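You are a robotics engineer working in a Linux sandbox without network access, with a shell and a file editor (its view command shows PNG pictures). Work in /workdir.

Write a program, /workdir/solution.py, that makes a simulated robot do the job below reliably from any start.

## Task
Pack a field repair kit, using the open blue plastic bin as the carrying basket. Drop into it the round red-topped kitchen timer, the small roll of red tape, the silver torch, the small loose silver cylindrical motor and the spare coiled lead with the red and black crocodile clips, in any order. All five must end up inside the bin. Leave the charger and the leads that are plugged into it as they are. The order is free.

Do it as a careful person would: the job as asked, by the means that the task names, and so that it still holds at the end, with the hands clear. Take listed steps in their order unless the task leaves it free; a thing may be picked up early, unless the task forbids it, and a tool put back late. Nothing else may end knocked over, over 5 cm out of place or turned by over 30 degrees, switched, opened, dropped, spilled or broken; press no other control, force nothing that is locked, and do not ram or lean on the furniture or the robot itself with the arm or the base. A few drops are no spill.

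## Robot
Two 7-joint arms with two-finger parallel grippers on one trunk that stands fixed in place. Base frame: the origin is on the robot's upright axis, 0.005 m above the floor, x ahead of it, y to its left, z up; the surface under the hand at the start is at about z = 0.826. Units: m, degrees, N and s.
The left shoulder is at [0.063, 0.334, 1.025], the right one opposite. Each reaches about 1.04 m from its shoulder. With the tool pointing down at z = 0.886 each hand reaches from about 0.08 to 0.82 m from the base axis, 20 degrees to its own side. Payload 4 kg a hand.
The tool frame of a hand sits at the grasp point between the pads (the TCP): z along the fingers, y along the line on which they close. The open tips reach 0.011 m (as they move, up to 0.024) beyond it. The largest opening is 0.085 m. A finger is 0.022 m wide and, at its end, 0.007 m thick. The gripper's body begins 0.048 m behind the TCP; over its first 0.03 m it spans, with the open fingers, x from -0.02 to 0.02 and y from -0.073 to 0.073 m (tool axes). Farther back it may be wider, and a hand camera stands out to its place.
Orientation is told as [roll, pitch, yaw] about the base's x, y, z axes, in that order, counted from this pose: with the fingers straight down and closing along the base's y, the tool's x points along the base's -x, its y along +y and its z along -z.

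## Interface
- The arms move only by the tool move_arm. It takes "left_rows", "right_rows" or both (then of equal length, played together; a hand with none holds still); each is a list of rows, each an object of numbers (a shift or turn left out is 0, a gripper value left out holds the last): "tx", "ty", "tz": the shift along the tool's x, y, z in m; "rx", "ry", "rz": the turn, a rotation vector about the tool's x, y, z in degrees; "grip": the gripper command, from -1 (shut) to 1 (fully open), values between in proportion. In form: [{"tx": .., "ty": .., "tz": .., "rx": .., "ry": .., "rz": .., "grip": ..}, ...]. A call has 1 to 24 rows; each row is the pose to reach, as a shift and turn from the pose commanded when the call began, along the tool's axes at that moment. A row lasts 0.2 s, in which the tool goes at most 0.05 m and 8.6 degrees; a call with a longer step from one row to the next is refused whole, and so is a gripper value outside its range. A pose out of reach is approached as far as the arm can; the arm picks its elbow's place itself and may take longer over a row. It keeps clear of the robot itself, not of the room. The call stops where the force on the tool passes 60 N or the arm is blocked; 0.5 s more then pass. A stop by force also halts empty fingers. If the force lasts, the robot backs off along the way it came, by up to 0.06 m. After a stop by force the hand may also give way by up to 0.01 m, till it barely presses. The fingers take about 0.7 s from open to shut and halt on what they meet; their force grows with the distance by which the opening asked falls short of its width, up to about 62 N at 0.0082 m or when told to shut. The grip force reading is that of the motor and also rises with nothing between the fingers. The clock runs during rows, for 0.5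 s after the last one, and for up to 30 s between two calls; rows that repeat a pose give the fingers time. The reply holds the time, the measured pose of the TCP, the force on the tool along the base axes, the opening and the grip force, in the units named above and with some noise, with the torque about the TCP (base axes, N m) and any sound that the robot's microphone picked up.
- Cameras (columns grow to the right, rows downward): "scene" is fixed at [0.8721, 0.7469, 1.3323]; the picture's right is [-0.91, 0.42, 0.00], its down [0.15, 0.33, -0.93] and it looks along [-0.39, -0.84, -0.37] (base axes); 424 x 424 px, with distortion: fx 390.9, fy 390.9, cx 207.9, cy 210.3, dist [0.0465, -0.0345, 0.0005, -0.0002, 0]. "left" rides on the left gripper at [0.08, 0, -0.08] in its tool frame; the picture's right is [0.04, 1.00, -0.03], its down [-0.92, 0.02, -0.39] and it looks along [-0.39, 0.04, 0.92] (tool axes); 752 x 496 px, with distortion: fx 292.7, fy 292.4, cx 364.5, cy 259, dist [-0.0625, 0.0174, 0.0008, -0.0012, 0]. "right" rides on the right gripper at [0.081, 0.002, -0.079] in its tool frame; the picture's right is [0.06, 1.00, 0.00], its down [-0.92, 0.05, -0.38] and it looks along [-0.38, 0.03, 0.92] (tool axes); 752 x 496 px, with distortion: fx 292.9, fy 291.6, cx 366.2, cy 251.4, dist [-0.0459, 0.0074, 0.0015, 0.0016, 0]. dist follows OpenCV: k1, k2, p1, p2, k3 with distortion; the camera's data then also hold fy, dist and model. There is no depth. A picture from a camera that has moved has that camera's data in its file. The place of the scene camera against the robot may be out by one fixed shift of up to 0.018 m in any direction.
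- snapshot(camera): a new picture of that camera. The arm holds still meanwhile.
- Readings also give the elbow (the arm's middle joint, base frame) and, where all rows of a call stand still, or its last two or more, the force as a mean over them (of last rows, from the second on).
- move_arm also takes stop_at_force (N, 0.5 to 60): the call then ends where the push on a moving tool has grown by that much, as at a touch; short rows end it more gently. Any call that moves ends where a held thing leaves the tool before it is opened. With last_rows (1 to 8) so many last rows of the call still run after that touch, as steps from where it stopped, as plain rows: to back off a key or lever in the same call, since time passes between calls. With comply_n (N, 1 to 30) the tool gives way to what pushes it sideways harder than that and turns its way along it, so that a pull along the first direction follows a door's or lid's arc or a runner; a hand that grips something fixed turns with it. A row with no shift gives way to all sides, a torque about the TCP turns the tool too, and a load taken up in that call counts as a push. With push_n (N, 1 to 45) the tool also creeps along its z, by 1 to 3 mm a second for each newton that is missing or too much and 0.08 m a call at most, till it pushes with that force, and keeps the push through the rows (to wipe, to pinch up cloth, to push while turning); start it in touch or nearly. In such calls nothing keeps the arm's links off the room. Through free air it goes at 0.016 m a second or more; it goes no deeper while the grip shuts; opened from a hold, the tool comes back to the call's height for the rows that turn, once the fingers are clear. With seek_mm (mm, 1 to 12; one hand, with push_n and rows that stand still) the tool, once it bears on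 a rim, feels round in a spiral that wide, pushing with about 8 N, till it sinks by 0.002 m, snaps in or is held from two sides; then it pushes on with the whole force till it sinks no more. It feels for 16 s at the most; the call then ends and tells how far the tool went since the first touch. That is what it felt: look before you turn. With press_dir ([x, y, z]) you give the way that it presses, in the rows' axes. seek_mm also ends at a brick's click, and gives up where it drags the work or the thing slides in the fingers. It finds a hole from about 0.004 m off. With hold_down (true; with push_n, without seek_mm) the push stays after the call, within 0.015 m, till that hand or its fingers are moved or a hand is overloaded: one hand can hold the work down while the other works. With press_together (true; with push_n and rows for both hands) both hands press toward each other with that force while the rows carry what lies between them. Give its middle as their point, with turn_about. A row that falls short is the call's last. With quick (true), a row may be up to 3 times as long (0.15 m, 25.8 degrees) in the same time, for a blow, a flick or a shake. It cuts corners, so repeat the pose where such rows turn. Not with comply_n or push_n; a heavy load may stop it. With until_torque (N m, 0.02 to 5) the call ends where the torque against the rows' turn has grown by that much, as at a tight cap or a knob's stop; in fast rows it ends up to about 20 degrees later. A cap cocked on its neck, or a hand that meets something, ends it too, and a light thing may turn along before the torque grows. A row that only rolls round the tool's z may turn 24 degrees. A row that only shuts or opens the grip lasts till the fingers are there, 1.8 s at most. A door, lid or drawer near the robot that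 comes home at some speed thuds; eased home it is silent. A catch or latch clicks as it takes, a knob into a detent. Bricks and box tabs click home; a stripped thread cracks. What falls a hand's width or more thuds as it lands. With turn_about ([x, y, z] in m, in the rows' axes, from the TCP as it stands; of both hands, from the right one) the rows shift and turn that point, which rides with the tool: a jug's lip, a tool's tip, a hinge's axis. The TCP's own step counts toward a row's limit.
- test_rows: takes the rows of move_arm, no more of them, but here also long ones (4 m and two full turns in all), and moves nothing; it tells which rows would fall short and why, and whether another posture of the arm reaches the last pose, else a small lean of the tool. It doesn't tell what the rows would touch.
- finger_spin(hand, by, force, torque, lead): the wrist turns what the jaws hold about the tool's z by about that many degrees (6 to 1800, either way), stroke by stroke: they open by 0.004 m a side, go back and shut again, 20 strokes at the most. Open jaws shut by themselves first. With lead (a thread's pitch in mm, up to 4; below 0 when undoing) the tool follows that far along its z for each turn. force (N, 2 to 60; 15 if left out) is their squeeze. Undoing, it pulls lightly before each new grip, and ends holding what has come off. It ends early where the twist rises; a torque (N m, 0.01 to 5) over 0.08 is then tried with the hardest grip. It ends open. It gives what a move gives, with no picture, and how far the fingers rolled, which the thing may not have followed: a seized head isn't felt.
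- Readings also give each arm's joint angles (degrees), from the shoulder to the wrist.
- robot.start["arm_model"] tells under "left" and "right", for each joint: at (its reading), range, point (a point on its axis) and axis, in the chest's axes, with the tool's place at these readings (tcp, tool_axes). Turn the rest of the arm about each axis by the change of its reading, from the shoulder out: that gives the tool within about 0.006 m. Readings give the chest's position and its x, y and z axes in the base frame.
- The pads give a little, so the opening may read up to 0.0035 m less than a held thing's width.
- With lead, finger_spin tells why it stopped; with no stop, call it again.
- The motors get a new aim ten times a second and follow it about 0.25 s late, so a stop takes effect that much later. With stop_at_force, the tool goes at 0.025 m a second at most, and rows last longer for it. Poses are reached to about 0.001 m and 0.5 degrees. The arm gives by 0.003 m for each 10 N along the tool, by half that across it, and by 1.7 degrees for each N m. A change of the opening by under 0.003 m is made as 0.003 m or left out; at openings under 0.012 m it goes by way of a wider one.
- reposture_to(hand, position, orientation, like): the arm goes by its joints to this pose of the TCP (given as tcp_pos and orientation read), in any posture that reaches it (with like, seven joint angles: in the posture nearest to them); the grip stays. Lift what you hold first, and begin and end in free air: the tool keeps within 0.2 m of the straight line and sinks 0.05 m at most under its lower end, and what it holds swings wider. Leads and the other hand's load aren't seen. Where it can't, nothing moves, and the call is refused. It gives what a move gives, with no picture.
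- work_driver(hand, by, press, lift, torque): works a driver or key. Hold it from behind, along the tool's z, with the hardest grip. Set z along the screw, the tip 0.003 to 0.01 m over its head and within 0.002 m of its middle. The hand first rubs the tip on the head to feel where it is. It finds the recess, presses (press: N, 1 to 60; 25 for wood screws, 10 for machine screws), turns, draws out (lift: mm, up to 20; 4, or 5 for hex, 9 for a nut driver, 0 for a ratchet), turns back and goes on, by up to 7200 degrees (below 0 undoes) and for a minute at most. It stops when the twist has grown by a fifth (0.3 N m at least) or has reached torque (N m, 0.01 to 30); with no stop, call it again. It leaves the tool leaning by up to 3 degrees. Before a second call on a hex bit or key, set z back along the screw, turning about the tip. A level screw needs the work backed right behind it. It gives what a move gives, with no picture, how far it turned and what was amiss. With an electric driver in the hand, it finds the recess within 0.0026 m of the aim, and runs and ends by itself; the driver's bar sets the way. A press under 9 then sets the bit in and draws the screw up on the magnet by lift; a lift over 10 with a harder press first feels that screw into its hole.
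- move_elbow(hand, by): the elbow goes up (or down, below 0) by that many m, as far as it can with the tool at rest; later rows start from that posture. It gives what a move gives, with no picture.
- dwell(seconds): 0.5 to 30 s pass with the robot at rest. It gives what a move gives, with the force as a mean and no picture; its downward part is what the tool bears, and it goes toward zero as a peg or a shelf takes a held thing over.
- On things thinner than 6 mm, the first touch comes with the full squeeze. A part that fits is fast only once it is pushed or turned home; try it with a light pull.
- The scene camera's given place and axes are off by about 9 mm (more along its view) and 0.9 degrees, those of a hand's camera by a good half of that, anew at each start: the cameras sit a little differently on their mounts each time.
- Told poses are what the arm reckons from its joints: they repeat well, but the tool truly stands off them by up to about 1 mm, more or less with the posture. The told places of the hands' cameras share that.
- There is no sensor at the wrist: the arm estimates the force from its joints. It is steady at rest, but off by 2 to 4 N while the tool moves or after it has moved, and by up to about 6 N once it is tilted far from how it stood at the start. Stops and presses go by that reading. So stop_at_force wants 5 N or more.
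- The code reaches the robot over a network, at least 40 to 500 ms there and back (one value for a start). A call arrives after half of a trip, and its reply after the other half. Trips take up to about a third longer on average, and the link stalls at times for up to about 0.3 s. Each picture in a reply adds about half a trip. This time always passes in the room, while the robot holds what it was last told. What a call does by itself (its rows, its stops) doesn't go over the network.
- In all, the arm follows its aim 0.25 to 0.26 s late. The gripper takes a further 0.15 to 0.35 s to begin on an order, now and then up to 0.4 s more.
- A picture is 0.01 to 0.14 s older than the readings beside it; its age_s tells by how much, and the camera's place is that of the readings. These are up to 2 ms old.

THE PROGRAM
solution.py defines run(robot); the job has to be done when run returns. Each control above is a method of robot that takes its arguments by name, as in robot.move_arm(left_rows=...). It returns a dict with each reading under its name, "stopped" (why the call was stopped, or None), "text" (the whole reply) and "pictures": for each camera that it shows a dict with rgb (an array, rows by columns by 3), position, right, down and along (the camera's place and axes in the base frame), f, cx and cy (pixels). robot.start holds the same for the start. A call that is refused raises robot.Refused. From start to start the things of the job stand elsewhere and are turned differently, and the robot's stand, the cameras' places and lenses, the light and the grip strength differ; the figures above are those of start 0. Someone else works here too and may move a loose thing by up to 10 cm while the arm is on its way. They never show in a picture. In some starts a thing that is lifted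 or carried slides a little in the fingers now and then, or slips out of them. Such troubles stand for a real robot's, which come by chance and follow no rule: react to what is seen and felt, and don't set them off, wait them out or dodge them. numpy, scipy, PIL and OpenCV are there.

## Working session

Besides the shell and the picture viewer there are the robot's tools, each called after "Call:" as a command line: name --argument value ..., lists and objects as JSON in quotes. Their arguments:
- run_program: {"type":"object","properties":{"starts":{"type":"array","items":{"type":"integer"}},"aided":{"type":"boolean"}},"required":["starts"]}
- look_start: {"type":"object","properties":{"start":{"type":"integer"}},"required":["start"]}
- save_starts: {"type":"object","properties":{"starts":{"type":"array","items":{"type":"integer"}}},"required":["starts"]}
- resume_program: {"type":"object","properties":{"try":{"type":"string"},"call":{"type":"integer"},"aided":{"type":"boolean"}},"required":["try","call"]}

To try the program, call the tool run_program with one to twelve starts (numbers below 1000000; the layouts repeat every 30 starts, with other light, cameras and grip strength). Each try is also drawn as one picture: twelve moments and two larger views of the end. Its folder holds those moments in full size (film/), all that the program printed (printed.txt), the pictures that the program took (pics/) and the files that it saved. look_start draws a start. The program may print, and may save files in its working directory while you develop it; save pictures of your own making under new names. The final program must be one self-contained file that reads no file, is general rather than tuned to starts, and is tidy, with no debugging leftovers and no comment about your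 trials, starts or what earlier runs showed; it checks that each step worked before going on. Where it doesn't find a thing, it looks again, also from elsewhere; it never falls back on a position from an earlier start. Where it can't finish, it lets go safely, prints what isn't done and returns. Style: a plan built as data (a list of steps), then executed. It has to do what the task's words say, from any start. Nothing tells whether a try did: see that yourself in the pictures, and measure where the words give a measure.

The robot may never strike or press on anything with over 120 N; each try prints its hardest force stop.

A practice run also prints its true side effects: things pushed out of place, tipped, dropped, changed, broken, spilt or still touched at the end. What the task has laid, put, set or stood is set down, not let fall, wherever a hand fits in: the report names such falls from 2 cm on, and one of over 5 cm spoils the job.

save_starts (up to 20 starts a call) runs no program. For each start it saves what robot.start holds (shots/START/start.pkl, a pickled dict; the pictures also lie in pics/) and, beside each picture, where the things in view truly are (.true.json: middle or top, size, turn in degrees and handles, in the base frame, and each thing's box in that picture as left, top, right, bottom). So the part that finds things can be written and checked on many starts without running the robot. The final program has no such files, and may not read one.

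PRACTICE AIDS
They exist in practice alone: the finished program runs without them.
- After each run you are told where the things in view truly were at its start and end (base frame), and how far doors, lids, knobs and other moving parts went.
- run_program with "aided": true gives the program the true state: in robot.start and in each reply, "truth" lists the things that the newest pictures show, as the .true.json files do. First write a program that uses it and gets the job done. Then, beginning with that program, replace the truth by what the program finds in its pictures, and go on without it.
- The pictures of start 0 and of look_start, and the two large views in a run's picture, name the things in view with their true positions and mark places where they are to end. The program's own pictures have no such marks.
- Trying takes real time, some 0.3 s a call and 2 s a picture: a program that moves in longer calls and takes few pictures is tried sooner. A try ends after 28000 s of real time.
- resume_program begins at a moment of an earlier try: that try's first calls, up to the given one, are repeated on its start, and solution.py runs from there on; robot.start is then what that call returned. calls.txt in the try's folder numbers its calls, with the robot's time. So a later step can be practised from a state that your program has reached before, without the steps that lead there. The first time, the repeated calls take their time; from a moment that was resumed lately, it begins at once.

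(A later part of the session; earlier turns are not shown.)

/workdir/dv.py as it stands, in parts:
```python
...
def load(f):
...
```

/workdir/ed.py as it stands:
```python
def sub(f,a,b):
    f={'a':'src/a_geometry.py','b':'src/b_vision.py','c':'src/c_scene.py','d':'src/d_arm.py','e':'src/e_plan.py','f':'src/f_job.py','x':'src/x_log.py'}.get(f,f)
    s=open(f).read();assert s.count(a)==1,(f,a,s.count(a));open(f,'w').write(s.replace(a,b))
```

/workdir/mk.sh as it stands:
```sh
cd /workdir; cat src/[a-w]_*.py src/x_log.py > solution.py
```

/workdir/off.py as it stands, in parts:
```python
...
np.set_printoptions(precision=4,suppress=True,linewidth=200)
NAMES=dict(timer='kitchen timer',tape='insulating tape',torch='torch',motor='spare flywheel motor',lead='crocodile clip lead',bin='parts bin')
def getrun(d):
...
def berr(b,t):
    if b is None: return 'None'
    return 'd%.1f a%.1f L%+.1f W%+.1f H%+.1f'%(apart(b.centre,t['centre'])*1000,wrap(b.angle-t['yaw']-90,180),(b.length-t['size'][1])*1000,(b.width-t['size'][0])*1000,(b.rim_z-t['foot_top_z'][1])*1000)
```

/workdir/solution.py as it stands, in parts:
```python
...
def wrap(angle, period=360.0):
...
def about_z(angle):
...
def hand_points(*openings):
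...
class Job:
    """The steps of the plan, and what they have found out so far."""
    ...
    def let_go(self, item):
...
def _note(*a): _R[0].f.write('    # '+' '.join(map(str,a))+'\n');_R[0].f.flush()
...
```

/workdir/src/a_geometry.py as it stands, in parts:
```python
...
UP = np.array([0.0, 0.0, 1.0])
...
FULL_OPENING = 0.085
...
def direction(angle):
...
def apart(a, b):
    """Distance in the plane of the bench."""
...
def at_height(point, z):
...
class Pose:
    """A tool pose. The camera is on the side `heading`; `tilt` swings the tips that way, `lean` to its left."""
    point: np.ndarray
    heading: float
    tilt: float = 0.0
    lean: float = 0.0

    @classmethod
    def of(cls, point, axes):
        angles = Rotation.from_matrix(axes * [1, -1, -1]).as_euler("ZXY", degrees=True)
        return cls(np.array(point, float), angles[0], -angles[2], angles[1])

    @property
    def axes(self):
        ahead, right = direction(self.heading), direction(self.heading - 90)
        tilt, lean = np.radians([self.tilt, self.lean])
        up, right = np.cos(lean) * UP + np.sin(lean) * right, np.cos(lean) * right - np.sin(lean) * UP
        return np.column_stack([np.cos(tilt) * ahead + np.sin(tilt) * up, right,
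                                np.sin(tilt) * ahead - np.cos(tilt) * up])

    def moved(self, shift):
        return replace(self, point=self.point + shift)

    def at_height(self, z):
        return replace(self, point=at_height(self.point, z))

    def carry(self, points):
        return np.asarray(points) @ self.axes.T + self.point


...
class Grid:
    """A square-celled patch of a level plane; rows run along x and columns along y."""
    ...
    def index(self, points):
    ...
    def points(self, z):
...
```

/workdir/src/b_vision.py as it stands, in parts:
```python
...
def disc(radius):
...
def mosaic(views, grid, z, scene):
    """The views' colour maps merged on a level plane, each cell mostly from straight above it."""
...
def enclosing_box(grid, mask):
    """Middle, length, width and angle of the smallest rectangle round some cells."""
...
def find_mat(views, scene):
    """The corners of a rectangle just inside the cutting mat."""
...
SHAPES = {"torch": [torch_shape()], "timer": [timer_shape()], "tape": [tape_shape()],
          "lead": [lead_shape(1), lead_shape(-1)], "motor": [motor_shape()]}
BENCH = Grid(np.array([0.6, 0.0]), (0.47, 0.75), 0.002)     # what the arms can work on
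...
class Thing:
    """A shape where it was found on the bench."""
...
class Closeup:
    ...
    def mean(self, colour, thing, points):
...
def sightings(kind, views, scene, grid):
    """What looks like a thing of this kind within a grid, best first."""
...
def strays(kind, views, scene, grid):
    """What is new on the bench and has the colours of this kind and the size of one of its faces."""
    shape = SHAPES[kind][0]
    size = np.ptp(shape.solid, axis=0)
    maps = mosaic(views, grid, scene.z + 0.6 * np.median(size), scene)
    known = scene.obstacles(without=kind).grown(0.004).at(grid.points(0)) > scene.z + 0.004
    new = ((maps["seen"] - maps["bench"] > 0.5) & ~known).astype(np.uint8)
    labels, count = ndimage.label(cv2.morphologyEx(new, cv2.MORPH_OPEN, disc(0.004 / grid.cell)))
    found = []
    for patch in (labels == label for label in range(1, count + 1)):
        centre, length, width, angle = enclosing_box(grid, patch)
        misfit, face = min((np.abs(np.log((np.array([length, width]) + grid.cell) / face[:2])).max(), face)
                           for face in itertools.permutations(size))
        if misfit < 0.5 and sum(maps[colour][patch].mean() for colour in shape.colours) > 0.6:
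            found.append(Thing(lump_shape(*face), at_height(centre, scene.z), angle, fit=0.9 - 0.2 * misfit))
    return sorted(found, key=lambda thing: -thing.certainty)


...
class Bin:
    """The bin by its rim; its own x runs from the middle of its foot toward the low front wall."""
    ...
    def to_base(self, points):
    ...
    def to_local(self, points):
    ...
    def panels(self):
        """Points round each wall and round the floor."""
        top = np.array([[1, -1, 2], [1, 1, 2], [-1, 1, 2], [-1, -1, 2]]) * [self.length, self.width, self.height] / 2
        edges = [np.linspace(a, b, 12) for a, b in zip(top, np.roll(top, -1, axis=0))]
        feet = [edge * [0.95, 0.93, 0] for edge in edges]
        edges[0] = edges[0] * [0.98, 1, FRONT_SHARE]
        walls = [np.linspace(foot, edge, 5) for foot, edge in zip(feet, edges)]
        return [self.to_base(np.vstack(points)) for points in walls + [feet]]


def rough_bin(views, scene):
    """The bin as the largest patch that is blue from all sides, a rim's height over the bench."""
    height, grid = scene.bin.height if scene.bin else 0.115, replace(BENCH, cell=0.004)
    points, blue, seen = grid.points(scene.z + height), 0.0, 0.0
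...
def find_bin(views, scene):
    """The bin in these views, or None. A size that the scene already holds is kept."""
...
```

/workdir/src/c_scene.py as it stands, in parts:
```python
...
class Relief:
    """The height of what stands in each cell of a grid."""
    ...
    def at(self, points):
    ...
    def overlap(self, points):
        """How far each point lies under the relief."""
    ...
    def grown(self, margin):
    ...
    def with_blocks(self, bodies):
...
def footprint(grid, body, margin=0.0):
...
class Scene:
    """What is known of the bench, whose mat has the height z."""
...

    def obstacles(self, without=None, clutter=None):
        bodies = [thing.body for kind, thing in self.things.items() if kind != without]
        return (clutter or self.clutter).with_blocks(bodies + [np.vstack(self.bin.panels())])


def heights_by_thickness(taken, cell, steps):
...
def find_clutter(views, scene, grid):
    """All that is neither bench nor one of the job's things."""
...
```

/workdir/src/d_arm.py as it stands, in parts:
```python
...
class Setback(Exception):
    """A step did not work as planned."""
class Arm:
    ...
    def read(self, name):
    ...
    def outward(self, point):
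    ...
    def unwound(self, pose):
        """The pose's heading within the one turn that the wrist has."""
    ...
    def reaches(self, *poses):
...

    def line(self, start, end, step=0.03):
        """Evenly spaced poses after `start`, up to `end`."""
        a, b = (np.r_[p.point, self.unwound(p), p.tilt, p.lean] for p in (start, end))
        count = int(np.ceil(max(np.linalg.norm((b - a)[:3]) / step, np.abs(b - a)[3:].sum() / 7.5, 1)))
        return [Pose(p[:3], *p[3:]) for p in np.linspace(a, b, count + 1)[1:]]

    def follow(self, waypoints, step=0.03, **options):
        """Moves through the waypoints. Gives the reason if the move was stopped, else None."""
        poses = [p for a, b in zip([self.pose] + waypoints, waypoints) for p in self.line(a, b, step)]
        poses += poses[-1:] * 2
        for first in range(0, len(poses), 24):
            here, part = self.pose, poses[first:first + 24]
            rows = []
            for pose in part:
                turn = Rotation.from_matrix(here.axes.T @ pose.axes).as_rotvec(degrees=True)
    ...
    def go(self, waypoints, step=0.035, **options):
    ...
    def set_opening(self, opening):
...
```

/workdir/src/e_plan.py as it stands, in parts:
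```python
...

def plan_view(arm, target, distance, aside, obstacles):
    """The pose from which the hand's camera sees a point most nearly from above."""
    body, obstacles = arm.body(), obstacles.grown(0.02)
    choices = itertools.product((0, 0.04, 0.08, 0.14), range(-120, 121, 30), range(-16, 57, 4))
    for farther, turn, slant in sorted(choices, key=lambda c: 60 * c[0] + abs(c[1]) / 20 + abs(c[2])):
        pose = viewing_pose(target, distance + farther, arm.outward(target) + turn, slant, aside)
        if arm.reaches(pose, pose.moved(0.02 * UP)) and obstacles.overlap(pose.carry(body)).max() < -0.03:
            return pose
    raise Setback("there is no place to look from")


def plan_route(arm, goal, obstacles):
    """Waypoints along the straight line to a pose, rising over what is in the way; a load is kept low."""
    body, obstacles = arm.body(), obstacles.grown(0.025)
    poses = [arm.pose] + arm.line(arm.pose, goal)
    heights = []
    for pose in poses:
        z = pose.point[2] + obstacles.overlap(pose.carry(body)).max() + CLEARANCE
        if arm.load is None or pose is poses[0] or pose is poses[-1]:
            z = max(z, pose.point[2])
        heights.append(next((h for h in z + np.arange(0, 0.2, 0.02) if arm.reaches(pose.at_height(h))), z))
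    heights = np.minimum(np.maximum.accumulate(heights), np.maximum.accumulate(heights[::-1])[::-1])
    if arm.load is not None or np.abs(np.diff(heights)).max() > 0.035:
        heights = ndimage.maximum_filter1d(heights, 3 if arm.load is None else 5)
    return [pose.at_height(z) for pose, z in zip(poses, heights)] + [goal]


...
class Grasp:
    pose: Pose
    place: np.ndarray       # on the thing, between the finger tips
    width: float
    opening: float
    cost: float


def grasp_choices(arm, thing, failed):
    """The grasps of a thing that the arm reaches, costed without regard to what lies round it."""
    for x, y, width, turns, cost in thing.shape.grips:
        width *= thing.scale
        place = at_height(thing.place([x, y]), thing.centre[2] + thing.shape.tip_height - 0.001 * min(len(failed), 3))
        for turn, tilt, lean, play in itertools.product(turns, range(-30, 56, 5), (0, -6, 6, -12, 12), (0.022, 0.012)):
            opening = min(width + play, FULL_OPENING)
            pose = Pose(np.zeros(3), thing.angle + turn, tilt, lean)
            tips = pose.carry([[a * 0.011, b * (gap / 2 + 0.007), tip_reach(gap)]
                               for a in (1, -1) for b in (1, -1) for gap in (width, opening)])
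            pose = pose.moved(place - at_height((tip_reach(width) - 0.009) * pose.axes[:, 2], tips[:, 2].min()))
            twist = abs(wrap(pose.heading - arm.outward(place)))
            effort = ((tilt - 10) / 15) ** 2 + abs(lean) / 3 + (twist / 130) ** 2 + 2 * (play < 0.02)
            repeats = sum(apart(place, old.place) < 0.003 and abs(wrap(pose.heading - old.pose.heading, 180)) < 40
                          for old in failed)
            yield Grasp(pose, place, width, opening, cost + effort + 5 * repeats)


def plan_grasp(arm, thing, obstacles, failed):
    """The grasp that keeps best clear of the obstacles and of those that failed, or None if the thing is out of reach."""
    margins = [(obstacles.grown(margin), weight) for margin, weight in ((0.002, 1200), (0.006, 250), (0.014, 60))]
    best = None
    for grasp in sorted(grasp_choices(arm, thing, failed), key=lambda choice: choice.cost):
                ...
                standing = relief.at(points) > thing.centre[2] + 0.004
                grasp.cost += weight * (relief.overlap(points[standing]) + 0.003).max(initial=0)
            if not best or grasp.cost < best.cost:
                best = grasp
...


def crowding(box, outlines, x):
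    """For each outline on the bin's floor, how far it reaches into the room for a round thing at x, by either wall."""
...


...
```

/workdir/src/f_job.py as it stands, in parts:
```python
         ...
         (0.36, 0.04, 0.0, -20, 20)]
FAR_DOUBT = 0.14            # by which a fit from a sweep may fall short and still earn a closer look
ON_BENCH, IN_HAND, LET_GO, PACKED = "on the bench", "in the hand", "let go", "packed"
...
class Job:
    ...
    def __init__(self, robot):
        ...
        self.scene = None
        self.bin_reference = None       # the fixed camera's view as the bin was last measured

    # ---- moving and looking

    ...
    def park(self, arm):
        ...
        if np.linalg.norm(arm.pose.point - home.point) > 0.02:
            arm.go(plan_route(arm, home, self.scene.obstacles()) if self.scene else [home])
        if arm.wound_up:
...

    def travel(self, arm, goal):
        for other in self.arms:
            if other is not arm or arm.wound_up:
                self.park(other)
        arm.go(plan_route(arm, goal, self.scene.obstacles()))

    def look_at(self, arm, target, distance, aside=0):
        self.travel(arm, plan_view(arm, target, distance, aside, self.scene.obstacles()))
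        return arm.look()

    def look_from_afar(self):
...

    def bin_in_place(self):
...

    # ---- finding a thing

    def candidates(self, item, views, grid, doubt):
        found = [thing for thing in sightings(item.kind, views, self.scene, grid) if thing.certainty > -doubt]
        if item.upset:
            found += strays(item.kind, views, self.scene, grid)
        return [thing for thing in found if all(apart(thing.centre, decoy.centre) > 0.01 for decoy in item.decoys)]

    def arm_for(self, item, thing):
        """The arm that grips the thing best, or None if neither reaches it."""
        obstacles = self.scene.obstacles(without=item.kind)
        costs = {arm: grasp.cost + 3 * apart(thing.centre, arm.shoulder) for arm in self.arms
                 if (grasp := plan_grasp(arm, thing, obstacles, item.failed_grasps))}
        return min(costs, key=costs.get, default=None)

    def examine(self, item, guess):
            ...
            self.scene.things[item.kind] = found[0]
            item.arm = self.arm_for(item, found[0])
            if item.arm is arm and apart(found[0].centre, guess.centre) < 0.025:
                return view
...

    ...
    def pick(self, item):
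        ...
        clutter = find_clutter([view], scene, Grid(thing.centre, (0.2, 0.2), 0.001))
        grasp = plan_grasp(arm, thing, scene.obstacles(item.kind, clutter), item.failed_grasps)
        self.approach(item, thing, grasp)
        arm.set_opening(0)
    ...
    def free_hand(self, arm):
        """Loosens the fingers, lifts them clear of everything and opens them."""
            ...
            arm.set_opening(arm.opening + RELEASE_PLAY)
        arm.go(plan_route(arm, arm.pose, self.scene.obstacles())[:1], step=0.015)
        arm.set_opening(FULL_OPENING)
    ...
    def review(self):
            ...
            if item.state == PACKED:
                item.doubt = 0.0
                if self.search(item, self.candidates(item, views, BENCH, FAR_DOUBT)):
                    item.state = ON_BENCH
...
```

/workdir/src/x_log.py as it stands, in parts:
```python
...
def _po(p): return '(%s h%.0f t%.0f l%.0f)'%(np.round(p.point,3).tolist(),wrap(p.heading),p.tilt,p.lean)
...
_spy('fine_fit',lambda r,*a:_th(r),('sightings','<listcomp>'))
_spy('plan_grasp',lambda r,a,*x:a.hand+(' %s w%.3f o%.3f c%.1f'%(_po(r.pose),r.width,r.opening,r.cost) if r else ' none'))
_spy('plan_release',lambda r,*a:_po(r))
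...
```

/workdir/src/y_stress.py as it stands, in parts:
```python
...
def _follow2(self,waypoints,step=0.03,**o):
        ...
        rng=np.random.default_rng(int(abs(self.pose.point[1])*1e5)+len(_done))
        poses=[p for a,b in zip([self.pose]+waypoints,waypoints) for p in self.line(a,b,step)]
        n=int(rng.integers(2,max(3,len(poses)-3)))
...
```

```bash
cd /workdir; cat > t16.py <<'EOF'
# cache survey scenes
exec(open('off.py').read())
from multiprocessing import Pool
cv2.setNumThreads(1)
def one(d):
    if os.path.exists(d+'/scene.pkl'): return
    V,T=getrun(d);S=V[:22];T=S[-1].T;z=T['kitchen timer']['foot_top_z'][0]
    sc=Scene(z);sc.bin=find_bin(S,sc);sc.mat_corners=find_mat(S,sc)
    sc.things={k:sightings(k,S,sc,BENCH)[0] for k in SHAPES}
    sc.clutter=find_clutter(S,sc,BENCH)
    m=mosaic(S,BENCH,z+.008,sc)
    pickle.dump(dict(z=z,bin=vars(sc.bin),mat=sc.mat_corners,clutter=sc.clutter.heights,bench=m['bench'].astype(np.float16),seen=m['seen']>0,things={k:(SHAPES[k].index(t.shape) if t.shape is SHAPES[k][0] else 1,t.centre,t.angle,t.scale,t.fit) for k,t in sc.things.items()}),open(d+'/scene.pkl','wb'))
D=sorted(glob.glob('runs/01[456]_*')+glob.glob('runs/012_start[389]'))
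with Pool(2) as p:p.map(one,D,1)
EOF
time python t16.py; cat >> off.py <<'EOF'
def getscene(d):
    s=pickle.load(open(d+'/scene.pkl','rb'));sc=Scene(s['z']);sc.bin=Bin(**s['bin']);sc.mat_corners=s['mat'];sc.clutter=Relief(BENCH,s['clutter'])
    sc.things={k:Thing(SHAPES[k][t[0]],*t[1:]) for k,t in s['things'].items()};sc.raw=s
    return sc
SCENES=sorted(os.path.dirname(f) for f in glob.glob('runs/*/scene.pkl'))
EOF
```

```text
multiprocessing.pool.RemoteTraceback: 
"""
Traceback (most recent call last):
  File "/workdir/t16.py", line 12, in one
    pickle.dump(dict(z=z,bin=vars(sc.bin),mat=sc.mat_corners,clutter=sc.clutter.heights,bench=m['bench'].astype(np.float16),seen=m['seen']>0,things={k:(SHAPES[k].index(t.shape) if t.shape is SHAPES[k][0] else 1,t.centre,t.angle,t.scale,t.fit) for k,t in sc.things.items()}),open(d+'/scene.pkl','wb'))
                             ~~~~^^^^^^^^
TypeError: vars() argument must have __dict__ attribute
"""

The above exception was the direct cause of the following exception:

Traceback (most recent call last):
  File "/workdir/t16.py", line 14, in <module>
    with Pool(2) as p:p.map(one,D,1)
                      ~~~~~^^^^^^^^^
TypeError: vars() argument must have __dict__ attribute

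real	4m16.053s
user	7m15.128s
sys	0m35.359s
```

```bash
cd /workdir; for d in runs/01[456]_* runs/012_start[389]; do [ -s $d/scene.pkl ] || { echo missing $d; grep -n "find_bin" $d/log.txt | head -3; grep -c "snap.*survey" $d/log.txt; }; done
```

```text
missing runs/015_start16
48:    # find_bin None
96:    # find_bin ([0.411, -0.214, 0.773] a87.1 0.221 0.137 0.118)
140:    # find_bin ([0.41, -0.215, 0.773] a87.2 0.221 0.137 0.118)
42
missing runs/015_start18
48:    # find_bin None
96:    # find_bin ([0.302, -0.13, 0.747] a83.4 0.215 0.139 0.108)
140:    # find_bin ([0.303, -0.131, 0.747] a83.6 0.215 0.139 0.108)
42
```

```bash
cd /workdir; rm -f runs/015_start16/scene.pkl runs/015_start18/scene.pkl; cat > t17.py <<'EOF'
# stray features
exec(open('off.py').read())
from multiprocessing import Pool
cv2.setNumThreads(1)
def feats(kind, views, scene, grid):
    shape = SHAPES[kind][0]
    size = np.ptp(shape.solid, axis=0)
    z=scene.z + 0.6 * np.median(size)
    maps = mosaic(views, grid, z, scene)
    known = scene.obstacles(without=kind).grown(0.004).at(grid.points(0)) > scene.z + 0.004
    new = ((maps["seen"] - maps["bench"] > 0.5) & ~known).astype(np.uint8)
    labels, count = ndimage.label(cv2.morphologyEx(new, cv2.MORPH_OPEN, disc(0.004 / grid.cell)))
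    dist=ndimage.distance_transform_edt(~(scene.clutter.at(grid.points(0))>scene.z+.01))*grid.cell
    found = []
    for patch in (labels == label for label in range(1, count + 1)):
        centre, length, width, angle = enclosing_box(grid, patch)
        misfit, face = min((np.abs(np.log((np.array([length, width]) + grid.cell) / face[:2])).max(), face)
                           for face in itertools.permutations(size))
        col=sum(maps[colour][patch].mean() for colour in shape.colours)
        if misfit < 0.6 and col > 0.5:
            p=patch.astype(np.uint8);ring=(cv2.dilate(p,disc(5))>0)&~(cv2.dilate(p,disc(2))>0)
            found.append(dict(c=np.array(centre),L=length,W=width,mis=misfit,face=face,col=col,ring=maps['bench'][ring].sum()/maps['seen'][ring].sum(),dist=dist[patch].mean(),red=maps['red'][patch].mean(),dark=maps['dark'][patch].mean(),was=Relief(BENCH,scene.raw['bench']).at(grid.points(0))[patch].astype(float).mean()))
    return found
def one(d):
    V,T=getrun(d);sc=getscene(d);R=[];all_things=dict(sc.things)
    groups=[[v] for v in V[22:] if 'examine' in v.tag]
    sw=[v for v in V[22:] if 'sweep' in v.tag];groups+=[sw[i:i+20] for i in range(0,min(len(sw),40),20)]
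    for g in groups:
        T=g[-1].T
        sc.things={k:t for k,t in all_things.items() if apart(t.centre,T[NAMES[k]]['centre'])<.02}
        grid=BENCH if len(g)>1 else Grid(g[0].place,(.2,.2),.002)
        for k in SHAPES:
            for f in feats(k,g,sc,grid):
                R.append(dict(f,k=k,d=d[5:],n=g[0].log['n'],sweep=len(g)>1,true=apart(f['c'],T[NAMES[k]]['centre'])<.03,mine=g[0].tag.startswith(k),tilt=T[NAMES[k]]['tilt'],off=apart(f['c'],g[0].place),
                  other=any(apart(f['c'],T[NAMES[j]]['centre'])<.04 for j in SHAPES if j!=k)))
    return R
with Pool(2) as p:R=sum(p.map(one,SCENES,1),[])
pickle.dump(R,open('/tmp/strays.pkl','wb'))
EOF
time python t17.py
```

```text
real	1m23.455s
user	2m17.023s
sys	0m15.412s
```

```bash
cd /workdir; cat > t18.py <<'EOF'
import pickle,numpy as np
np.set_printoptions(precision=3,suppress=True,linewidth=200)
R=pickle.load(open('/tmp/strays.pkl','rb'))
for k in ('torch','timer','tape','lead','motor'):
  for sweep in (False,True):
    A=[r for r in R if r['k']==k and r['sweep']==sweep and r['mis']<.5 and r['col']>.6]
    Tt=[r for r in A if r['true'] and (r['mine'] or sweep)];F=[r for r in A if not r['true'] and not r['other']]
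    print(k,'sweep' if sweep else 'close',len(Tt),len(F))
    for f in ('ring','dist','was','mis'):
        q=lambda L,p:np.percentile([r[f] for r in L],p) if L else ''
        print('   ',f,q(Tt,[0,5,20,50,100]),q(F,[0,50,80,95,100]))
EOF
python t18.py
```

```text
torch close 22 5
    ring [0.851 0.876 0.992 1.    1.   ] [0.    0.011 0.64  0.814 0.872]
    dist [0.041 0.043 0.094 0.128 0.249] [0.012 0.018 0.022 0.03  0.032]
    was [0.065 0.086 0.607 0.95  1.   ] [0.    0.    0.979 0.983 0.985]
    mis [0.054 0.071 0.076 0.203 0.464] [0.156 0.327 0.429 0.45  0.457]
torch sweep 0 22
    ring  [0.    0.    0.548 0.707 0.827]
    dist  [0.011 0.015 0.018 0.02  0.069]
    was  [0.    0.    0.976 0.997 1.   ]
    mis  [0.018 0.324 0.404 0.486 0.498]
timer close 27 5
    ring [0.886 0.959 0.979 0.995 1.   ] [0.665 0.829 0.84  0.847 0.849]
    dist [0.051 0.054 0.07  0.08  0.331] [0.013 0.015 0.034 0.053 0.059]
    was [0.103 0.147 0.177 0.215 0.993] [0.996 0.999 1.    1.    1.   ]
    mis [0.016 0.016 0.048 0.161 0.292] [0.101 0.231 0.298 0.375 0.4  ]
timer sweep 0 11
    ring  [0.    0.589 0.698 0.872 0.939]
    dist  [0.013 0.016 0.025 0.065 0.104]
    was  [0.    0.997 0.999 0.999 1.   ]
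    mis  [0.143 0.314 0.406 0.462 0.47 ]
tape close 27 6
    ring [0.92  0.942 0.954 0.991 1.   ] [0.653 0.756 0.834 0.848 0.852]
    dist [0.047 0.057 0.064 0.077 0.227] [0.013 0.025 0.027 0.027 0.027]
    was [0.002 0.006 0.012 0.038 1.   ] [0.957 0.998 1.    1.    1.   ]
    mis [0.016 0.017 0.032 0.05  0.199] [0.018 0.421 0.477 0.479 0.479]
tape sweep 0 7
    ring  [0.633 0.678 0.77  0.893 0.94 ]
    dist  [0.014 0.018 0.023 0.081 0.105]
    was  [0.476 0.997 0.999 1.    1.   ]
    mis  [0.166 0.314 0.347 0.436 0.471]
lead close 32 119
    ring [0.855 0.866 0.891 0.922 1.   ] [0.    0.594 0.805 0.938 1.   ]
    dist [0.025 0.025 0.027 0.034 0.239] [0.009 0.015 0.021 0.031 0.483]
    was [0.003 0.005 0.012 0.029 1.   ] [0. 1. 1. 1. 1.]
    mis [0.013 0.027 0.039 0.062 0.19 ] [0.05  0.341 0.377 0.465 0.499]
lead sweep 0 54
    ring  [0.003 0.569 0.826 0.907 0.967]
    dist  [0.008 0.011 0.013 0.042 0.066]
    was  [0.    0.997 1.    1.    1.   ]
    mis  [0.072 0.333 0.409 0.467 0.483]
motor close 32 98
    ring [0.918 0.961 0.992 0.996 1.   ] [0.    0.562 0.754 0.842 1.   ]
    dist [0.031 0.035 0.046 0.066 0.229] [0.009 0.011 0.013 0.098 0.487]
    was [0.044 0.047 0.071 0.118 1.   ] [0.    0.999 1.    1.    1.   ]
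    mis [0.078 0.091 0.179 0.265 0.354] [0.    0.241 0.324 0.47  0.492]
motor sweep 1 47
    ring [1. 1. 1. 1. 1.] [0.    0.391 0.584 0.816 0.943]
    dist [0.05 0.05 0.05 0.05 0.05] [0.008 0.011 0.015 0.061 0.19 ]
    was [0.059 0.059 0.059 0.059 0.059] [0.    0.033 0.959 1.    1.   ]
    mis [0.271 0.271 0.271 0.271 0.271] [0.047 0.31  0.461 0.47  0.479]
```

```bash
cd /workdir; cat > t18.py <<'EOF'
import pickle,numpy as np
np.set_printoptions(precision=3,suppress=True,linewidth=200)
R=pickle.load(open('/tmp/strays.pkl','rb'))
for r in R:
    if r['mis']<.5 and r['col']>.6 and not r['true'] and not r['other'] and r['ring']>.75 and r['dist']>.018:
        print(r['k'],r['d'],r['n'],'S' if r['sweep'] else 'c',r['c'],' '.join('%s%.3f'%(f,r[f]) for f in ('L','W','mis','col','ring','dist','red','dark','was','off')),np.array(r['face']))
EOF
python t18.py | sort | cut -c1-190
```

```text
lead 014_start10 155 S [1.063 0.639] L0.098 W0.014 mis0.105 col0.768 ring0.821 dist0.066 red0.000 dark0.768 was0.585 off0.775 [0.09  0.017 0.035]
lead 014_start13 188 S [1.064 0.475] L0.106 W0.012 mis0.194 col0.782 ring0.845 dist0.065 red0.000 dark0.782 was0.958 off0.729 [0.09  0.017 0.035]
lead 016_start35 193 c [ 0.474 -0.111] L0.028 W0.017 mis0.163 col0.997 ring0.994 dist0.203 red0.804 dark0.193 was0.999 off0.114 [0.035 0.017 0.09 ]
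lead 016_start35 249 c [0.291 0.008] L0.056 W0.018 mis0.439 col0.988 ring1.000 dist0.483 red0.000 dark0.988 was0.996 off0.257 [0.09  0.017 0.035]
lead 016_start35 252 c [0.293 0.01 ] L0.062 W0.016 mis0.341 col0.990 ring1.000 dist0.483 red0.000 dark0.990 was0.998 off0.256 [0.09  0.017 0.035]
lead 016_start35 260 c [0.293 0.009] L0.062 W0.014 mis0.341 col0.983 ring0.999 dist0.481 red0.000 dark0.983 was1.000 off0.257 [0.09  0.017 0.035]
lead 016_start36 364 c [ 0.759 -0.07 ] L0.048 W0.014 mis0.350 col0.743 ring0.812 dist0.029 red0.688 dark0.055 was1.000 off0.107 [0.035 0.017 0.09 ]
lead 016_start36 380 S [1.065 0.269] L0.090 W0.010 mis0.348 col0.767 ring0.896 dist0.051 red0.141 dark0.626 was1.000 off0.734 [0.09  0.017 0.035]
lead 016_start36 426 c [ 0.757 -0.066] L0.033 W0.012 mis0.180 col0.708 ring0.804 dist0.025 red0.648 dark0.060 was1.000 off0.103 [0.035 0.017 0.09 ]
lead 016_start36 444 c [ 0.759 -0.071] L0.050 W0.015 mis0.405 col0.734 ring0.818 dist0.030 red0.672 dark0.062 was1.000 off0.110 [0.035 0.017 0.09 ]
lead 016_start36 451 c [0.689 0.242] L0.026 W0.010 mis0.348 col0.949 ring0.833 dist0.027 red0.373 dark0.576 was1.000 off0.203 [0.035 0.017 0.09 ]
lead 016_start36 455 c [ 0.757 -0.066] L0.033 W0.012 mis0.185 col0.724 ring0.808 dist0.025 red0.662 dark0.062 was1.000 off0.103 [0.035 0.017 0.09 ]
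lead 016_start36 459 c [ 0.757 -0.065] L0.032 W0.012 mis0.194 col0.731 ring0.809 dist0.024 red0.666 dark0.066 was1.000 off0.102 [0.035 0.017 0.09 ]
lead 016_start36 485 c [ 0.758 -0.066] L0.036 W0.013 mis0.110 col0.709 ring0.801 dist0.026 red0.649 dark0.060 was1.000 off0.104 [0.035 0.017 0.09 ]
lead 016_start36 503 c [ 0.761 -0.073] L0.047 W0.013 mis0.329 col0.708 ring0.833 dist0.033 red0.675 dark0.033 was1.000 off0.112 [0.035 0.017 0.09 ]
lead 016_start36 508 c [ 0.738 -0.169] L0.058 W0.010 mis0.403 col0.642 ring0.946 dist0.025 red0.000 dark0.642 was0.999 off0.192 [0.09  0.017 0.035]
lead 016_start36 556 c [ 0.757 -0.065] L0.034 W0.014 mis0.092 col0.724 ring0.805 dist0.025 red0.662 dark0.062 was1.000 off0.101 [0.035 0.017 0.09 ]
lead 016_start36 560 c [ 0.756 -0.064] L0.034 W0.013 mis0.097 col0.761 ring0.805 dist0.025 red0.686 dark0.075 was1.000 off0.101 [0.035 0.017 0.09 ]
motor 014_start7 164 S [ 1.066 -0.36 ] L0.036 W0.008 mis0.470 col0.645 ring0.848 dist0.032 red0.000 dark0.204 was0.803 off1.014 [0.036 0.016 0.022]
motor 015_start17 156 S [ 0.963 -0.469] L0.014 W0.012 mis0.299 col0.996 ring0.793 dist0.025 red0.000 dark0.996 was0.771 off1.024 [0.022 0.016 0.036]
motor 015_start19 174 S [1.066 0.647] L0.054 W0.008 mis0.470 col0.952 ring0.943 dist0.190 red0.000 dark0.000 was0.306 off0.779 [0.036 0.016 0.022]
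motor 016_start35 249 c [0.287 0.011] L0.050 W0.010 mis0.368 col0.979 ring1.000 dist0.487 red0.000 dark0.978 was0.992 off0.262 [0.036 0.016 0.022]
motor 016_start36 314 S [ 0.829 -0.662] L0.016 W0.010 mis0.288 col0.988 ring0.807 dist0.048 red0.000 dark0.988 was1.000 off1.125 [0.022 0.016 0.036]
motor 016_start36 380 S [ 1.058 -0.689] L0.055 W0.022 mis0.463 col0.745 ring0.788 dist0.066 red0.000 dark0.000 was0.000 off1.208 [0.036 0.016 0.022]
motor 016_start4 297 S [1.047 0.638] L0.046 W0.020 mis0.288 col0.737 ring0.819 dist0.067 red0.000 dark0.432 was0.000 off0.758 [0.036 0.022 0.016]
tape 014_start7 164 S [ 1.046 -0.586] L0.048 W0.044 mis0.282 col0.739 ring0.940 dist0.105 red0.739 dark0.037 was0.476 off1.172 [0.061 0.061 0.019]
tape 015_start34 202 S [ 0.962 -0.574] L0.065 W0.041 mis0.356 col0.737 ring0.785 dist0.024 red0.737 dark0.000 was1.000 off1.047 [0.061 0.061 0.019]
tape 016_start36 364 c [ 0.76  -0.066] L0.038 W0.012 mis0.410 col0.685 ring0.834 dist0.027 red0.685 dark0.000 was1.000 off0.103 [0.061 0.019 0.061]
tape 016_start36 426 c [ 0.761 -0.066] L0.036 W0.011 mis0.479 col0.721 ring0.832 dist0.027 red0.721 dark0.000 was1.000 off0.104 [0.061 0.019 0.061]
timer 014_start13 231 c [ 1.051 -0.361] L0.066 W0.046 mis0.272 col0.972 ring0.817 dist0.028 red0.000 dark0.000 was0.996 off0.209 [0.063 0.063 0.063]
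timer 014_start7 164 S [ 1.046 -0.584] L0.048 W0.044 mis0.314 col0.829 ring0.939 dist0.104 red0.733 dark0.040 was0.515 off1.170 [0.063 0.063 0.063]
timer 015_start34 202 S [ 0.961 -0.577] L0.070 W0.038 mis0.454 col0.894 ring0.804 dist0.026 red0.741 dark0.000 was0.999 off1.049 [0.063 0.063 0.063]
torch 014_start11 158 S [0.802 0.74 ] L0.233 W0.033 mis0.282 col0.939 ring0.827 dist0.069 red0.000 dark0.000 was0.990 off0.601 [0.178 0.047 0.049]
torch 014_start13 231 c [ 1.054 -0.361] L0.066 W0.052 mis0.327 col0.964 ring0.872 dist0.032 red0.000 dark0.000 was0.985 off0.210 [0.049 0.047 0.178]
```

```bash
cd /workdir; cp -r src /tmp/src_016; cat > t18.py <<'EOF'
import pickle,numpy as np
np.set_printoptions(precision=2,suppress=True,linewidth=200)
R=pickle.load(open('/tmp/strays.pkl','rb'))
for k in ('motor','lead','timer','tape'):
    A=[r for r in R if r['k']==k and r['true'] and r['mine']]
    print(k,'red',np.sort([r['red'] for r in A])[[0,1,2,-1]],'col-dark',np.sort([r['col']-r['dark'] for r in A])[[0,1,2,-1]],'col',np.sort([r['col'] for r in A])[[0,1,2,-1]])
    for r in A:
        if 30<r['tilt']<150: print('   ',r['d'],r['n'],r['tilt'],' '.join('%s%.3f'%(f,r[f]) for f in ('L','W','mis','col','ring','dist','red','dark')))
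EOF
python t18.py
```

```text
motor red [0.   0.   0.   0.01] col-dark [0.72 0.73 0.74 0.96] col [0.83 0.84 0.9  0.97]
    016_start4 263 90 L0.026 W0.016 mis0.239 col0.944 ring0.999 dist0.152 red0.000 dark0.061
    016_start4 265 90 L0.026 W0.015 mis0.239 col0.943 ring1.000 dist0.153 red0.000 dark0.108
    016_start4 268 90 L0.026 W0.015 mis0.239 col0.956 ring0.998 dist0.154 red0.000 dark0.101
    016_start4 275 90 L0.026 W0.015 mis0.239 col0.937 ring1.000 dist0.155 red0.000 dark0.093
lead red [0.55 0.57 0.57 0.76] col-dark [0.55 0.57 0.57 0.76] col [0.92 0.93 0.93 0.99]
    016_start36 229 41 L0.084 W0.029 mis0.120 col0.945 ring0.872 dist0.088 red0.570 dark0.375
    016_start36 231 41 L0.088 W0.040 mis0.190 col0.942 ring0.909 dist0.087 red0.567 dark0.375
    016_start36 233 41 L0.086 W0.030 mis0.105 col0.951 ring0.890 dist0.087 red0.589 dark0.362
    016_start36 237 41 L0.083 W0.028 mis0.163 col0.947 ring0.906 dist0.088 red0.545 dark0.402
timer red [0.13 0.15 0.89 0.98] col-dark [0.82 0.83 0.92 0.99] col [0.83 0.87 0.92 0.99]
    016_start4 125 90 L0.060 W0.050 mis0.192 col0.831 ring0.886 dist0.182 red0.132 dark0.013
    016_start4 129 90 L0.060 W0.048 mis0.231 col0.868 ring0.985 dist0.178 red0.152 dark0.039
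tape red [0.67 0.68 0.69 0.97] col-dark [0.61 0.63 0.64 0.97] col [0.67 0.68 0.69 0.97]
```

```bash
cd /workdir; cat > /tmp/e1.py <<'EOF'
from ed import sub
# ---- strays
sub('b','''    """What is new on the bench and has the colours of this kind and the size of one of its faces."""
    shape = SHAPES[kind][0]
    size = np.ptp(shape.solid, axis=0)
''','''    """What is new on the bench, stands free, and has the colours of this kind and the size of one of its faces."""
    shape = SHAPES[kind][0]
    size = np.ptp(shape.solid, axis=0)
    faces = [face for face in itertools.permutations(size) if face[2] < 2 * max(face[:2])]
''')
sub('b','''    known = scene.obstacles(without=kind).grown(0.004).at(grid.points(0)) > scene.z + 0.004
    new = ((maps["seen"] - maps["bench"] > 0.5) & ~known).astype(np.uint8)
''','''    bare = scene.obstacles(without=kind).at(grid.points(0)) < scene.z + 0.004
    distance = grid.cell * ndimage.distance_transform_edt(bare)
    new = ((maps["seen"] - maps["bench"] > 0.5) & (distance > 0.005)).astype(np.uint8)
''')
sub('b','''                           for face in itertools.permutations(size))
        if misfit < 0.5 and sum(maps[colour][patch].mean() for colour in shape.colours) > 0.6:
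''','''                           for face in faces)
        ring = np.abs(grid.cell * ndimage.distance_transform_edt(~patch) - 0.007) < 0.003
        free = maps["bench"][ring].sum() > 0.75 * maps["seen"][ring].sum() and distance[patch].mean() > 0.012
        coloured = sum(maps[colour][patch].mean() for colour in shape.colours) > 0.6 > maps["dark"][patch].mean()
        if misfit < 0.45 and free and coloured:
''')
# ---- bin as walls / envelope
sub('b','''        return [self.to_base(np.vstack(points)) for points in walls + [feet]]
''','''        return [self.to_base(np.vstack(points)) for points in walls + [feet]]

    def envelope(self, berth=0.0):
        """Points round the whole bin and some room beside it."""
        return np.vstack(replace(self, length=self.length + 2 * berth, width=self.width + 2 * berth).panels())
''')
sub('c','''    def obstacles(self, without=None, clutter=None):
        bodies = [thing.body for kind, thing in self.things.items() if kind != without]
        return (clutter or self.clutter).with_blocks(bodies + [np.vstack(self.bin.panels())])
''','''    def obstacles(self, without=None, clutter=None):
        bodies = [thing.body for kind, thing in self.things.items() if kind != without]
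        *walls, floor = self.bin.panels()
        return (clutter or self.clutter).with_blocks(bodies + walls + [floor + 0.6 * self.bin.height * UP])
''')
# ---- arm
sub('d','''    def line(self, start, end, step=0.03):
        """Evenly spaced poses after `start`, up to `end`."""
        a, b = (np.r_[p.point, self.unwound(p), p.tilt, p.lean] for p in (start, end))
        count = int(np.ceil(max(np.linalg.norm((b - a)[:3]) / step, np.abs(b - a)[3:].sum() / 7.5, 1)))
        return [Pose(p[:3], *p[3:]) for p in np.linspace(a, b, count + 1)[1:]]

    def follow(self, waypoints, step=0.03, **options):
        """Moves through the waypoints. Gives the reason if the move was stopped, else None."""
        poses = [p for a, b in zip([self.pose] + waypoints, waypoints) for p in self.line(a, b, step)]
        poses += poses[-1:] * 2
        for first in range(0, len(poses), 24):
            here, part = self.pose, poses[first:first + 24]
            rows = []
''','''    def eased(self, pose):
        """The pose, tipped outward or inward by as little as brings it within reach, with nothing lower than before."""
        axis, body = direction(self.outward(pose.point) - 90), self.body()
        for angle in sorted(range(-21, 46, 3), key=abs):
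            trial = Pose.of(pose.point, Rotation.from_rotvec(angle * axis, degrees=True).as_matrix() @ pose.axes)
            trial = trial.moved(max(pose.carry(body)[:, 2].min() - trial.carry(body)[:, 2].min(), 0) * UP)
            if self.reaches(trial):
                return trial
        return pose

    def path(self, waypoints, step=0.03, turn=7.0):
        """Closely spaced poses from the present one through the waypoints."""
        corners = [np.r_[p.point, self.unwound(p), p.tilt, p.lean] for p in [self.pose] + waypoints]
        poses = []
        for a, b in zip(corners, corners[1:]):
            count = int(np.ceil(max(np.linalg.norm((b - a)[:3]) / step, np.abs(b - a)[3:].sum() / turn, 1)))
            poses += [Pose(p[:3], *p[3:]) for p in np.linspace(a, b, count + 1)[1:]]
        return poses

    def follow(self, waypoints, step, **options):
        """Moves through the waypoints. Gives the reason if the move was stopped, else None."""
        ahead = [self.eased(pose) for pose in self.path(waypoints + waypoints[-1:] * 2, step, 7.5)]
        while ahead:
            here, ahead = self.pose, self.path(ahead, step + 0.005, 8.0)
            part, ahead, rows = ahead[:24], ahead[24:], []
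''')
# ---- planning
sub('e','''def plan_view(arm, target, distance, aside, obstacles):
    """The pose from which the hand's camera sees a point most nearly from above."""
    body, obstacles = arm.body(), obstacles.grown(0.02)
''','''def plan_view(arm, target, distance, aside, scene):
    """The pose from which the hand's camera sees a point most nearly from above."""
    body, obstacles = arm.body(), scene.obstacles().with_blocks([scene.bin.envelope()]).grown(0.02)
''')
sub('e','''def plan_route(arm, goal, obstacles):
    """Waypoints along the straight line to a pose, rising over what is in the way; a load is kept low."""
    body, obstacles = arm.body(), obstacles.grown(0.025)
    poses = [arm.pose] + arm.line(arm.pose, goal)
''','''def plan_route(arm, goal, scene):
    """Waypoints along the straight line to a place safely over a pose, rising over what is in the way.

    A load is kept low. An empty hand gives the bin a wide berth, as someone may move it meanwhile.
    """
    envelope = scene.bin.envelope(0.085 if arm.load is None else 0.005)
    body, obstacles = arm.body(), scene.obstacles().with_blocks([envelope]).grown(0.025)
    poses = [arm.pose] + arm.path([goal])
''')
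sub('e','''    return [pose.at_height(z) for pose, z in zip(poses, heights)] + [goal]
''','''    return [pose.at_height(z) for pose, z in zip(poses, heights)]
''')
sub('e','''    opening: float
    cost: float
''','''    opening: float
    cost: float
    blocked: bool = False   # by the bin
''')
sub('e','''        for turn, tilt, lean, play in itertools.product(turns, range(-30, 56, 5), (0, -6, 6, -12, 12), (0.022, 0.012)):
            opening = min(width + play, FULL_OPENING)
''','''        for turn, tilt, lean, play in itertools.product(turns, range(-30, 56, 5), range(-18, 19, 6), (0.022, 0.012)):
            opening = min(width + play, FULL_OPENING)
            upper_tip = thing.shape.tip_height + ((opening + width) / 2 + 0.007) * np.sin(np.radians(abs(lean)))
            if lean and upper_tip > 0.65 * thing.size[2]:
                continue
''')
sub('e','''def plan_grasp(arm, thing, obstacles, failed):
    """The grasp that keeps best clear of the obstacles and of those that failed, or None if the thing is out of reach."""
    margins = [(obstacles.grown(margin), weight) for margin, weight in ((0.002, 1200), (0.006, 250), (0.014, 60))]
''','''def plan_grasp(arm, thing, obstacles, box, failed):
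    """The grasp that keeps best clear of the obstacles and of those that failed; None if the thing is out of reach."""
    margins = [(obstacles.grown(margin), weight) for margin, weight in ((0.002, 1200), (0.006, 250), (0.014, 60))]
    walls = Relief(obstacles.grid, obstacles.heights * footprint(obstacles.grid, box.envelope())).grown(0.002)
''')
sub('e','''                grasp.cost += weight * (relief.overlap(points[standing]) + 0.003).max(initial=0)
''','''                grasp.cost += weight * min((relief.overlap(points[standing]) + 0.003).max(initial=0), 0.04)
            grasp.blocked = bool(walls.overlap(points).max() > -0.002)
            grasp.cost += 40 * grasp.blocked
''')
sub('e','''def crowding(box''','''def plan_bin_grip(arms, box, shift):
    """An arm and a pose with which to hold the middle of a side wall while the bin is slid."""
    choices = [(arm, Pose(box.to_base([0, side * (box.width / 2 - 0.003), box.height - 0.003]), box.angle + turn, tilt))
               for arm, side, turn, tilt in itertools.product(arms, (1, -1), (0, 180), (0, 15, -15))]
    for arm, pose in sorted(choices, key=lambda c: abs(apart(c[0].shoulder, c[1].point) - 0.45) + abs(c[1].tilt) / 100):
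        if arm.reaches(pose, pose.moved(shift)):
            return arm, pose
    raise Setback("the bin's walls are out of reach")


def crowding(box''')
# ---- job
sub('f','''        self.bin_reference = None       # the fixed camera's view as the bin was last measured
''','''        self.bin_reference = None       # the fixed camera's view as the bin was last measured
        self.bin_slid = np.zeros(3)     # how far the hands have moved the bin
''')
sub('f','''plan_route(arm, home, self.scene.obstacles()) if''','''plan_route(arm, home, self.scene) if''')
sub('f','''    def travel(self, arm, goal):
        for other in self.arms:
            if other is not arm or arm.wound_up:
                self.park(other)
        arm.go(plan_route(arm, goal, self.scene.obstacles()))
''','''    def travel(self, arm, goal):
        """Goes to a pose. Where it has to come down near anything, it does so slowly and stops at a touch."""
        for other in self.arms:
            if other is not arm or arm.wound_up:
                self.park(other)
        route = plan_route(arm, goal, self.scene)
        arm.go(route)
        if route[-1].point[2] > goal.point[2] + 0.002:
            arm.go([goal], step=0.008, stop_at_force=10)
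''')
sub('f','''distance, aside, self.scene.obstacles()))''','''distance, aside, self.scene))''')
sub('f','''    # ---- finding a thing

    def candidates(self, item, views, grid, doubt):
        found = [thing for thing in sightings(item.kind, views, self.scene, grid) if thing.certainty > -doubt]
        if item.upset:
            found += strays(item.kind, views, self.scene, grid)
        return [thing for thing in found if all(apart(thing.centre, decoy.centre) > 0.01 for decoy in item.decoys)]
''','''    def make_room(self, thing):
        """Slides the bin a little away from a thing that lies too near it to be gripped."""
        box = self.scene.bin
        beyond = np.abs(box.to_local(thing.centre)[:2]) - np.array([box.length, box.width]) / 2
        normal = direction(box.angle + 90 * beyond.argmax())
        shift = BIN_PLAY * np.sign(normal @ (box.centre - thing.centre)) * normal - self.bin_slid
        arm, pose = plan_bin_grip(self.arms, box, shift)
        arm.set_opening(0.03)
        self.travel(arm, pose)
        if not self.bin_in_place():
            raise Setback("the bin is no longer where it was seen")
        arm.set_opening(0)
        self.bin_reference = None
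        arm.follow([pose.moved(shift)], step=0.004, stop_at_force=20)
        shift = at_height(arm.pose.point - pose.point, 0)
        self.scene.bin, self.bin_slid = replace(box, centre=box.centre + shift), self.bin_slid + shift
        self.free_hand(arm)

    # ---- finding a thing

    def candidates(self, item, views, grid, doubt):
        """Where the item may be. What is new on the bench has to fit less well."""
        new = strays(item.kind, views, self.scene, grid) if item.upset else []
        found = [thing for thing in sightings(item.kind, views, self.scene, grid)
                 if thing.certainty > -doubt - 0.15 * thing.near(new, 0.015)]
        return [thing for thing in found + new if not thing.near(item.decoys, 0.01)]
''')
sub('b','''    @property
    def body(self):
        return self.centre''','''    def near(self, others, distance):
        return any(apart(self.centre, other.centre) < distance for other in others)

    @property
    def body(self):
        return self.centre''')
sub('f','''FAR_DOUBT = 0.14 ''','''BIN_PLAY = 0.04             # how far from its place the bin may be slid
FAR_DOUBT = 0.14 ''')
sub('f','''        costs = {arm: grasp.cost + 3 * apart(thing.centre, arm.shoulder) for arm in self.arms
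                 if (grasp := plan_grasp(arm, thing, obstacles, item.failed_grasps))}
''','''        costs = {arm: grasp.cost + 3 * apart(thing.centre, arm.shoulder) - 1.5 * (arm is favoured) for arm in self.arms
                 if (grasp := plan_grasp(arm, thing, obstacles, self.scene.bin, item.failed_grasps))}
''')
sub('f','''    def arm_for(self, item, thing):''','''    def arm_for(self, item, thing, favoured=None):''')
sub('f','''            item.arm = self.arm_for(item, found[0])
''','''            item.arm = self.arm_for(item, found[0], favoured=arm)
''')
sub('f','''scene.obstacles(item.kind, clutter), item.failed_grasps)
''','''scene.obstacles(item.kind, clutter), scene.bin, item.failed_grasps)
        if grasp.blocked:
            self.make_room(thing)
            raise Setback("it lay too near the bin")
''')
sub('f','''arm.go(plan_route(arm, arm.pose, self.scene.obstacles())[:1], step=0.015)''','''arm.follow(plan_route(arm, arm.pose, self.scene), step=0.015)''')
sub('f','''                item.doubt = 0.0
''','''                item.doubt, item.upset = 0.0, False
''')
sub('x',"""c%.1f'%(_po(r.pose),r.width,r.opening,r.cost)""","""c%.1f %s'%(_po(r.pose),r.width,r.opening,r.cost,'BLOCKED'*r.blocked)""")
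sub('src/y_stress.py',"[p for a,b in zip([self.pose]+waypoints,waypoints) for p in self.line(a,b,step)]","self.path(waypoints,step)")
EOF
PYTHONPATH=. python /tmp/e1.py; grep -n "\.line(" src/*; sed -n 1,12p src/x_collect.py
```

```text
SURVEY = [(0.33, 0.30, 0.0, 0, 20), (0.50, 0.26, 0.0, 0, 20), (0.62, 0.30, -0.02, 0, 20), (0.62, 0.22, -0.04, 28, 15), (0.62, 0.16, -0.06, 55, 8),
          (0.70, 0.12, -0.06, -10, 42), (0.66, 0.08, -0.05, -32, 25), (0.62, 0.08, -0.06, -60, 10), (0.56, 0.08, -0.06, -88, 5), (0.36, 0.04, 0.0, -20, 20)]
def run(robot):
    arms=[Arm(robot,h) for h in('left','right')]
    H=np.mean([a.pose.point[2] for a in arms])
    home={a.hand:Pose(np.array([.36,a.side*.56,H]),a.side*20,15) for a in arms}
    for a in arms: a.reposture(home[a.hand])
    T={t['name']:t for t in robot.start['truth']}
    for a in arms:
        V=[];_TAG[0]='survey'
        for x,y,dz,h,t in SURVEY:
            p=Pose(np.array([x,a.side*y,H+dz]),a.side*h,t)
```

```bash
cd /workdir; cat > src/y_wall.py <<'EOF'


_done={}
_deliver=Job.deliver
def _deliver2(self,item):
    if item.kind not in _done:
        _done[item.kind]=1
        arm,box=item.arm,self.scene.bin
        rng=np.random.default_rng(int(abs(arm.pose.point[1])*1e5)+len(_done))
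        side=np.sign(box.to_local(box.centre+[1,0,0])[1])
        turn=wrap(box.angle-item.thing.angle,180)+rng.uniform(-6,6) if item.kind in('torch','lead') else 0
        ps=[replace(arm.pose,heading=arm.pose.heading+turn+k) for k in (0,180)]
        p=min(ps,key=lambda p:abs(wrap(p.heading-arm.outward(box.centre))))
        L=box.to_local(p.carry(arm.load))
        p=p.moved(about_z(box.angle)@[rng.uniform(-.04,.04)-L[:,0].mean(),side*(box.width/2+.006-(side*L[:,1]).min()),0])
        ob=self.scene.obstacles().grown(.004)
        p=p.moved((max(ob.overlap(p.carry(hand_points(round(min(arm.opening+.012,.085),3)))).max(),ob.overlap(p.carry(arm.body())).max())+.004)*UP)
        self.travel(arm,p)
        _note('INJECT wall',item.kind)
        self.let_go(item)
        return
    _deliver(self,item)
Job.deliver=_deliver2
EOF
sh mk.sh; cat src/y_wall.py >> solution.py; python -c "import solution"
```

```text
(no output)
```

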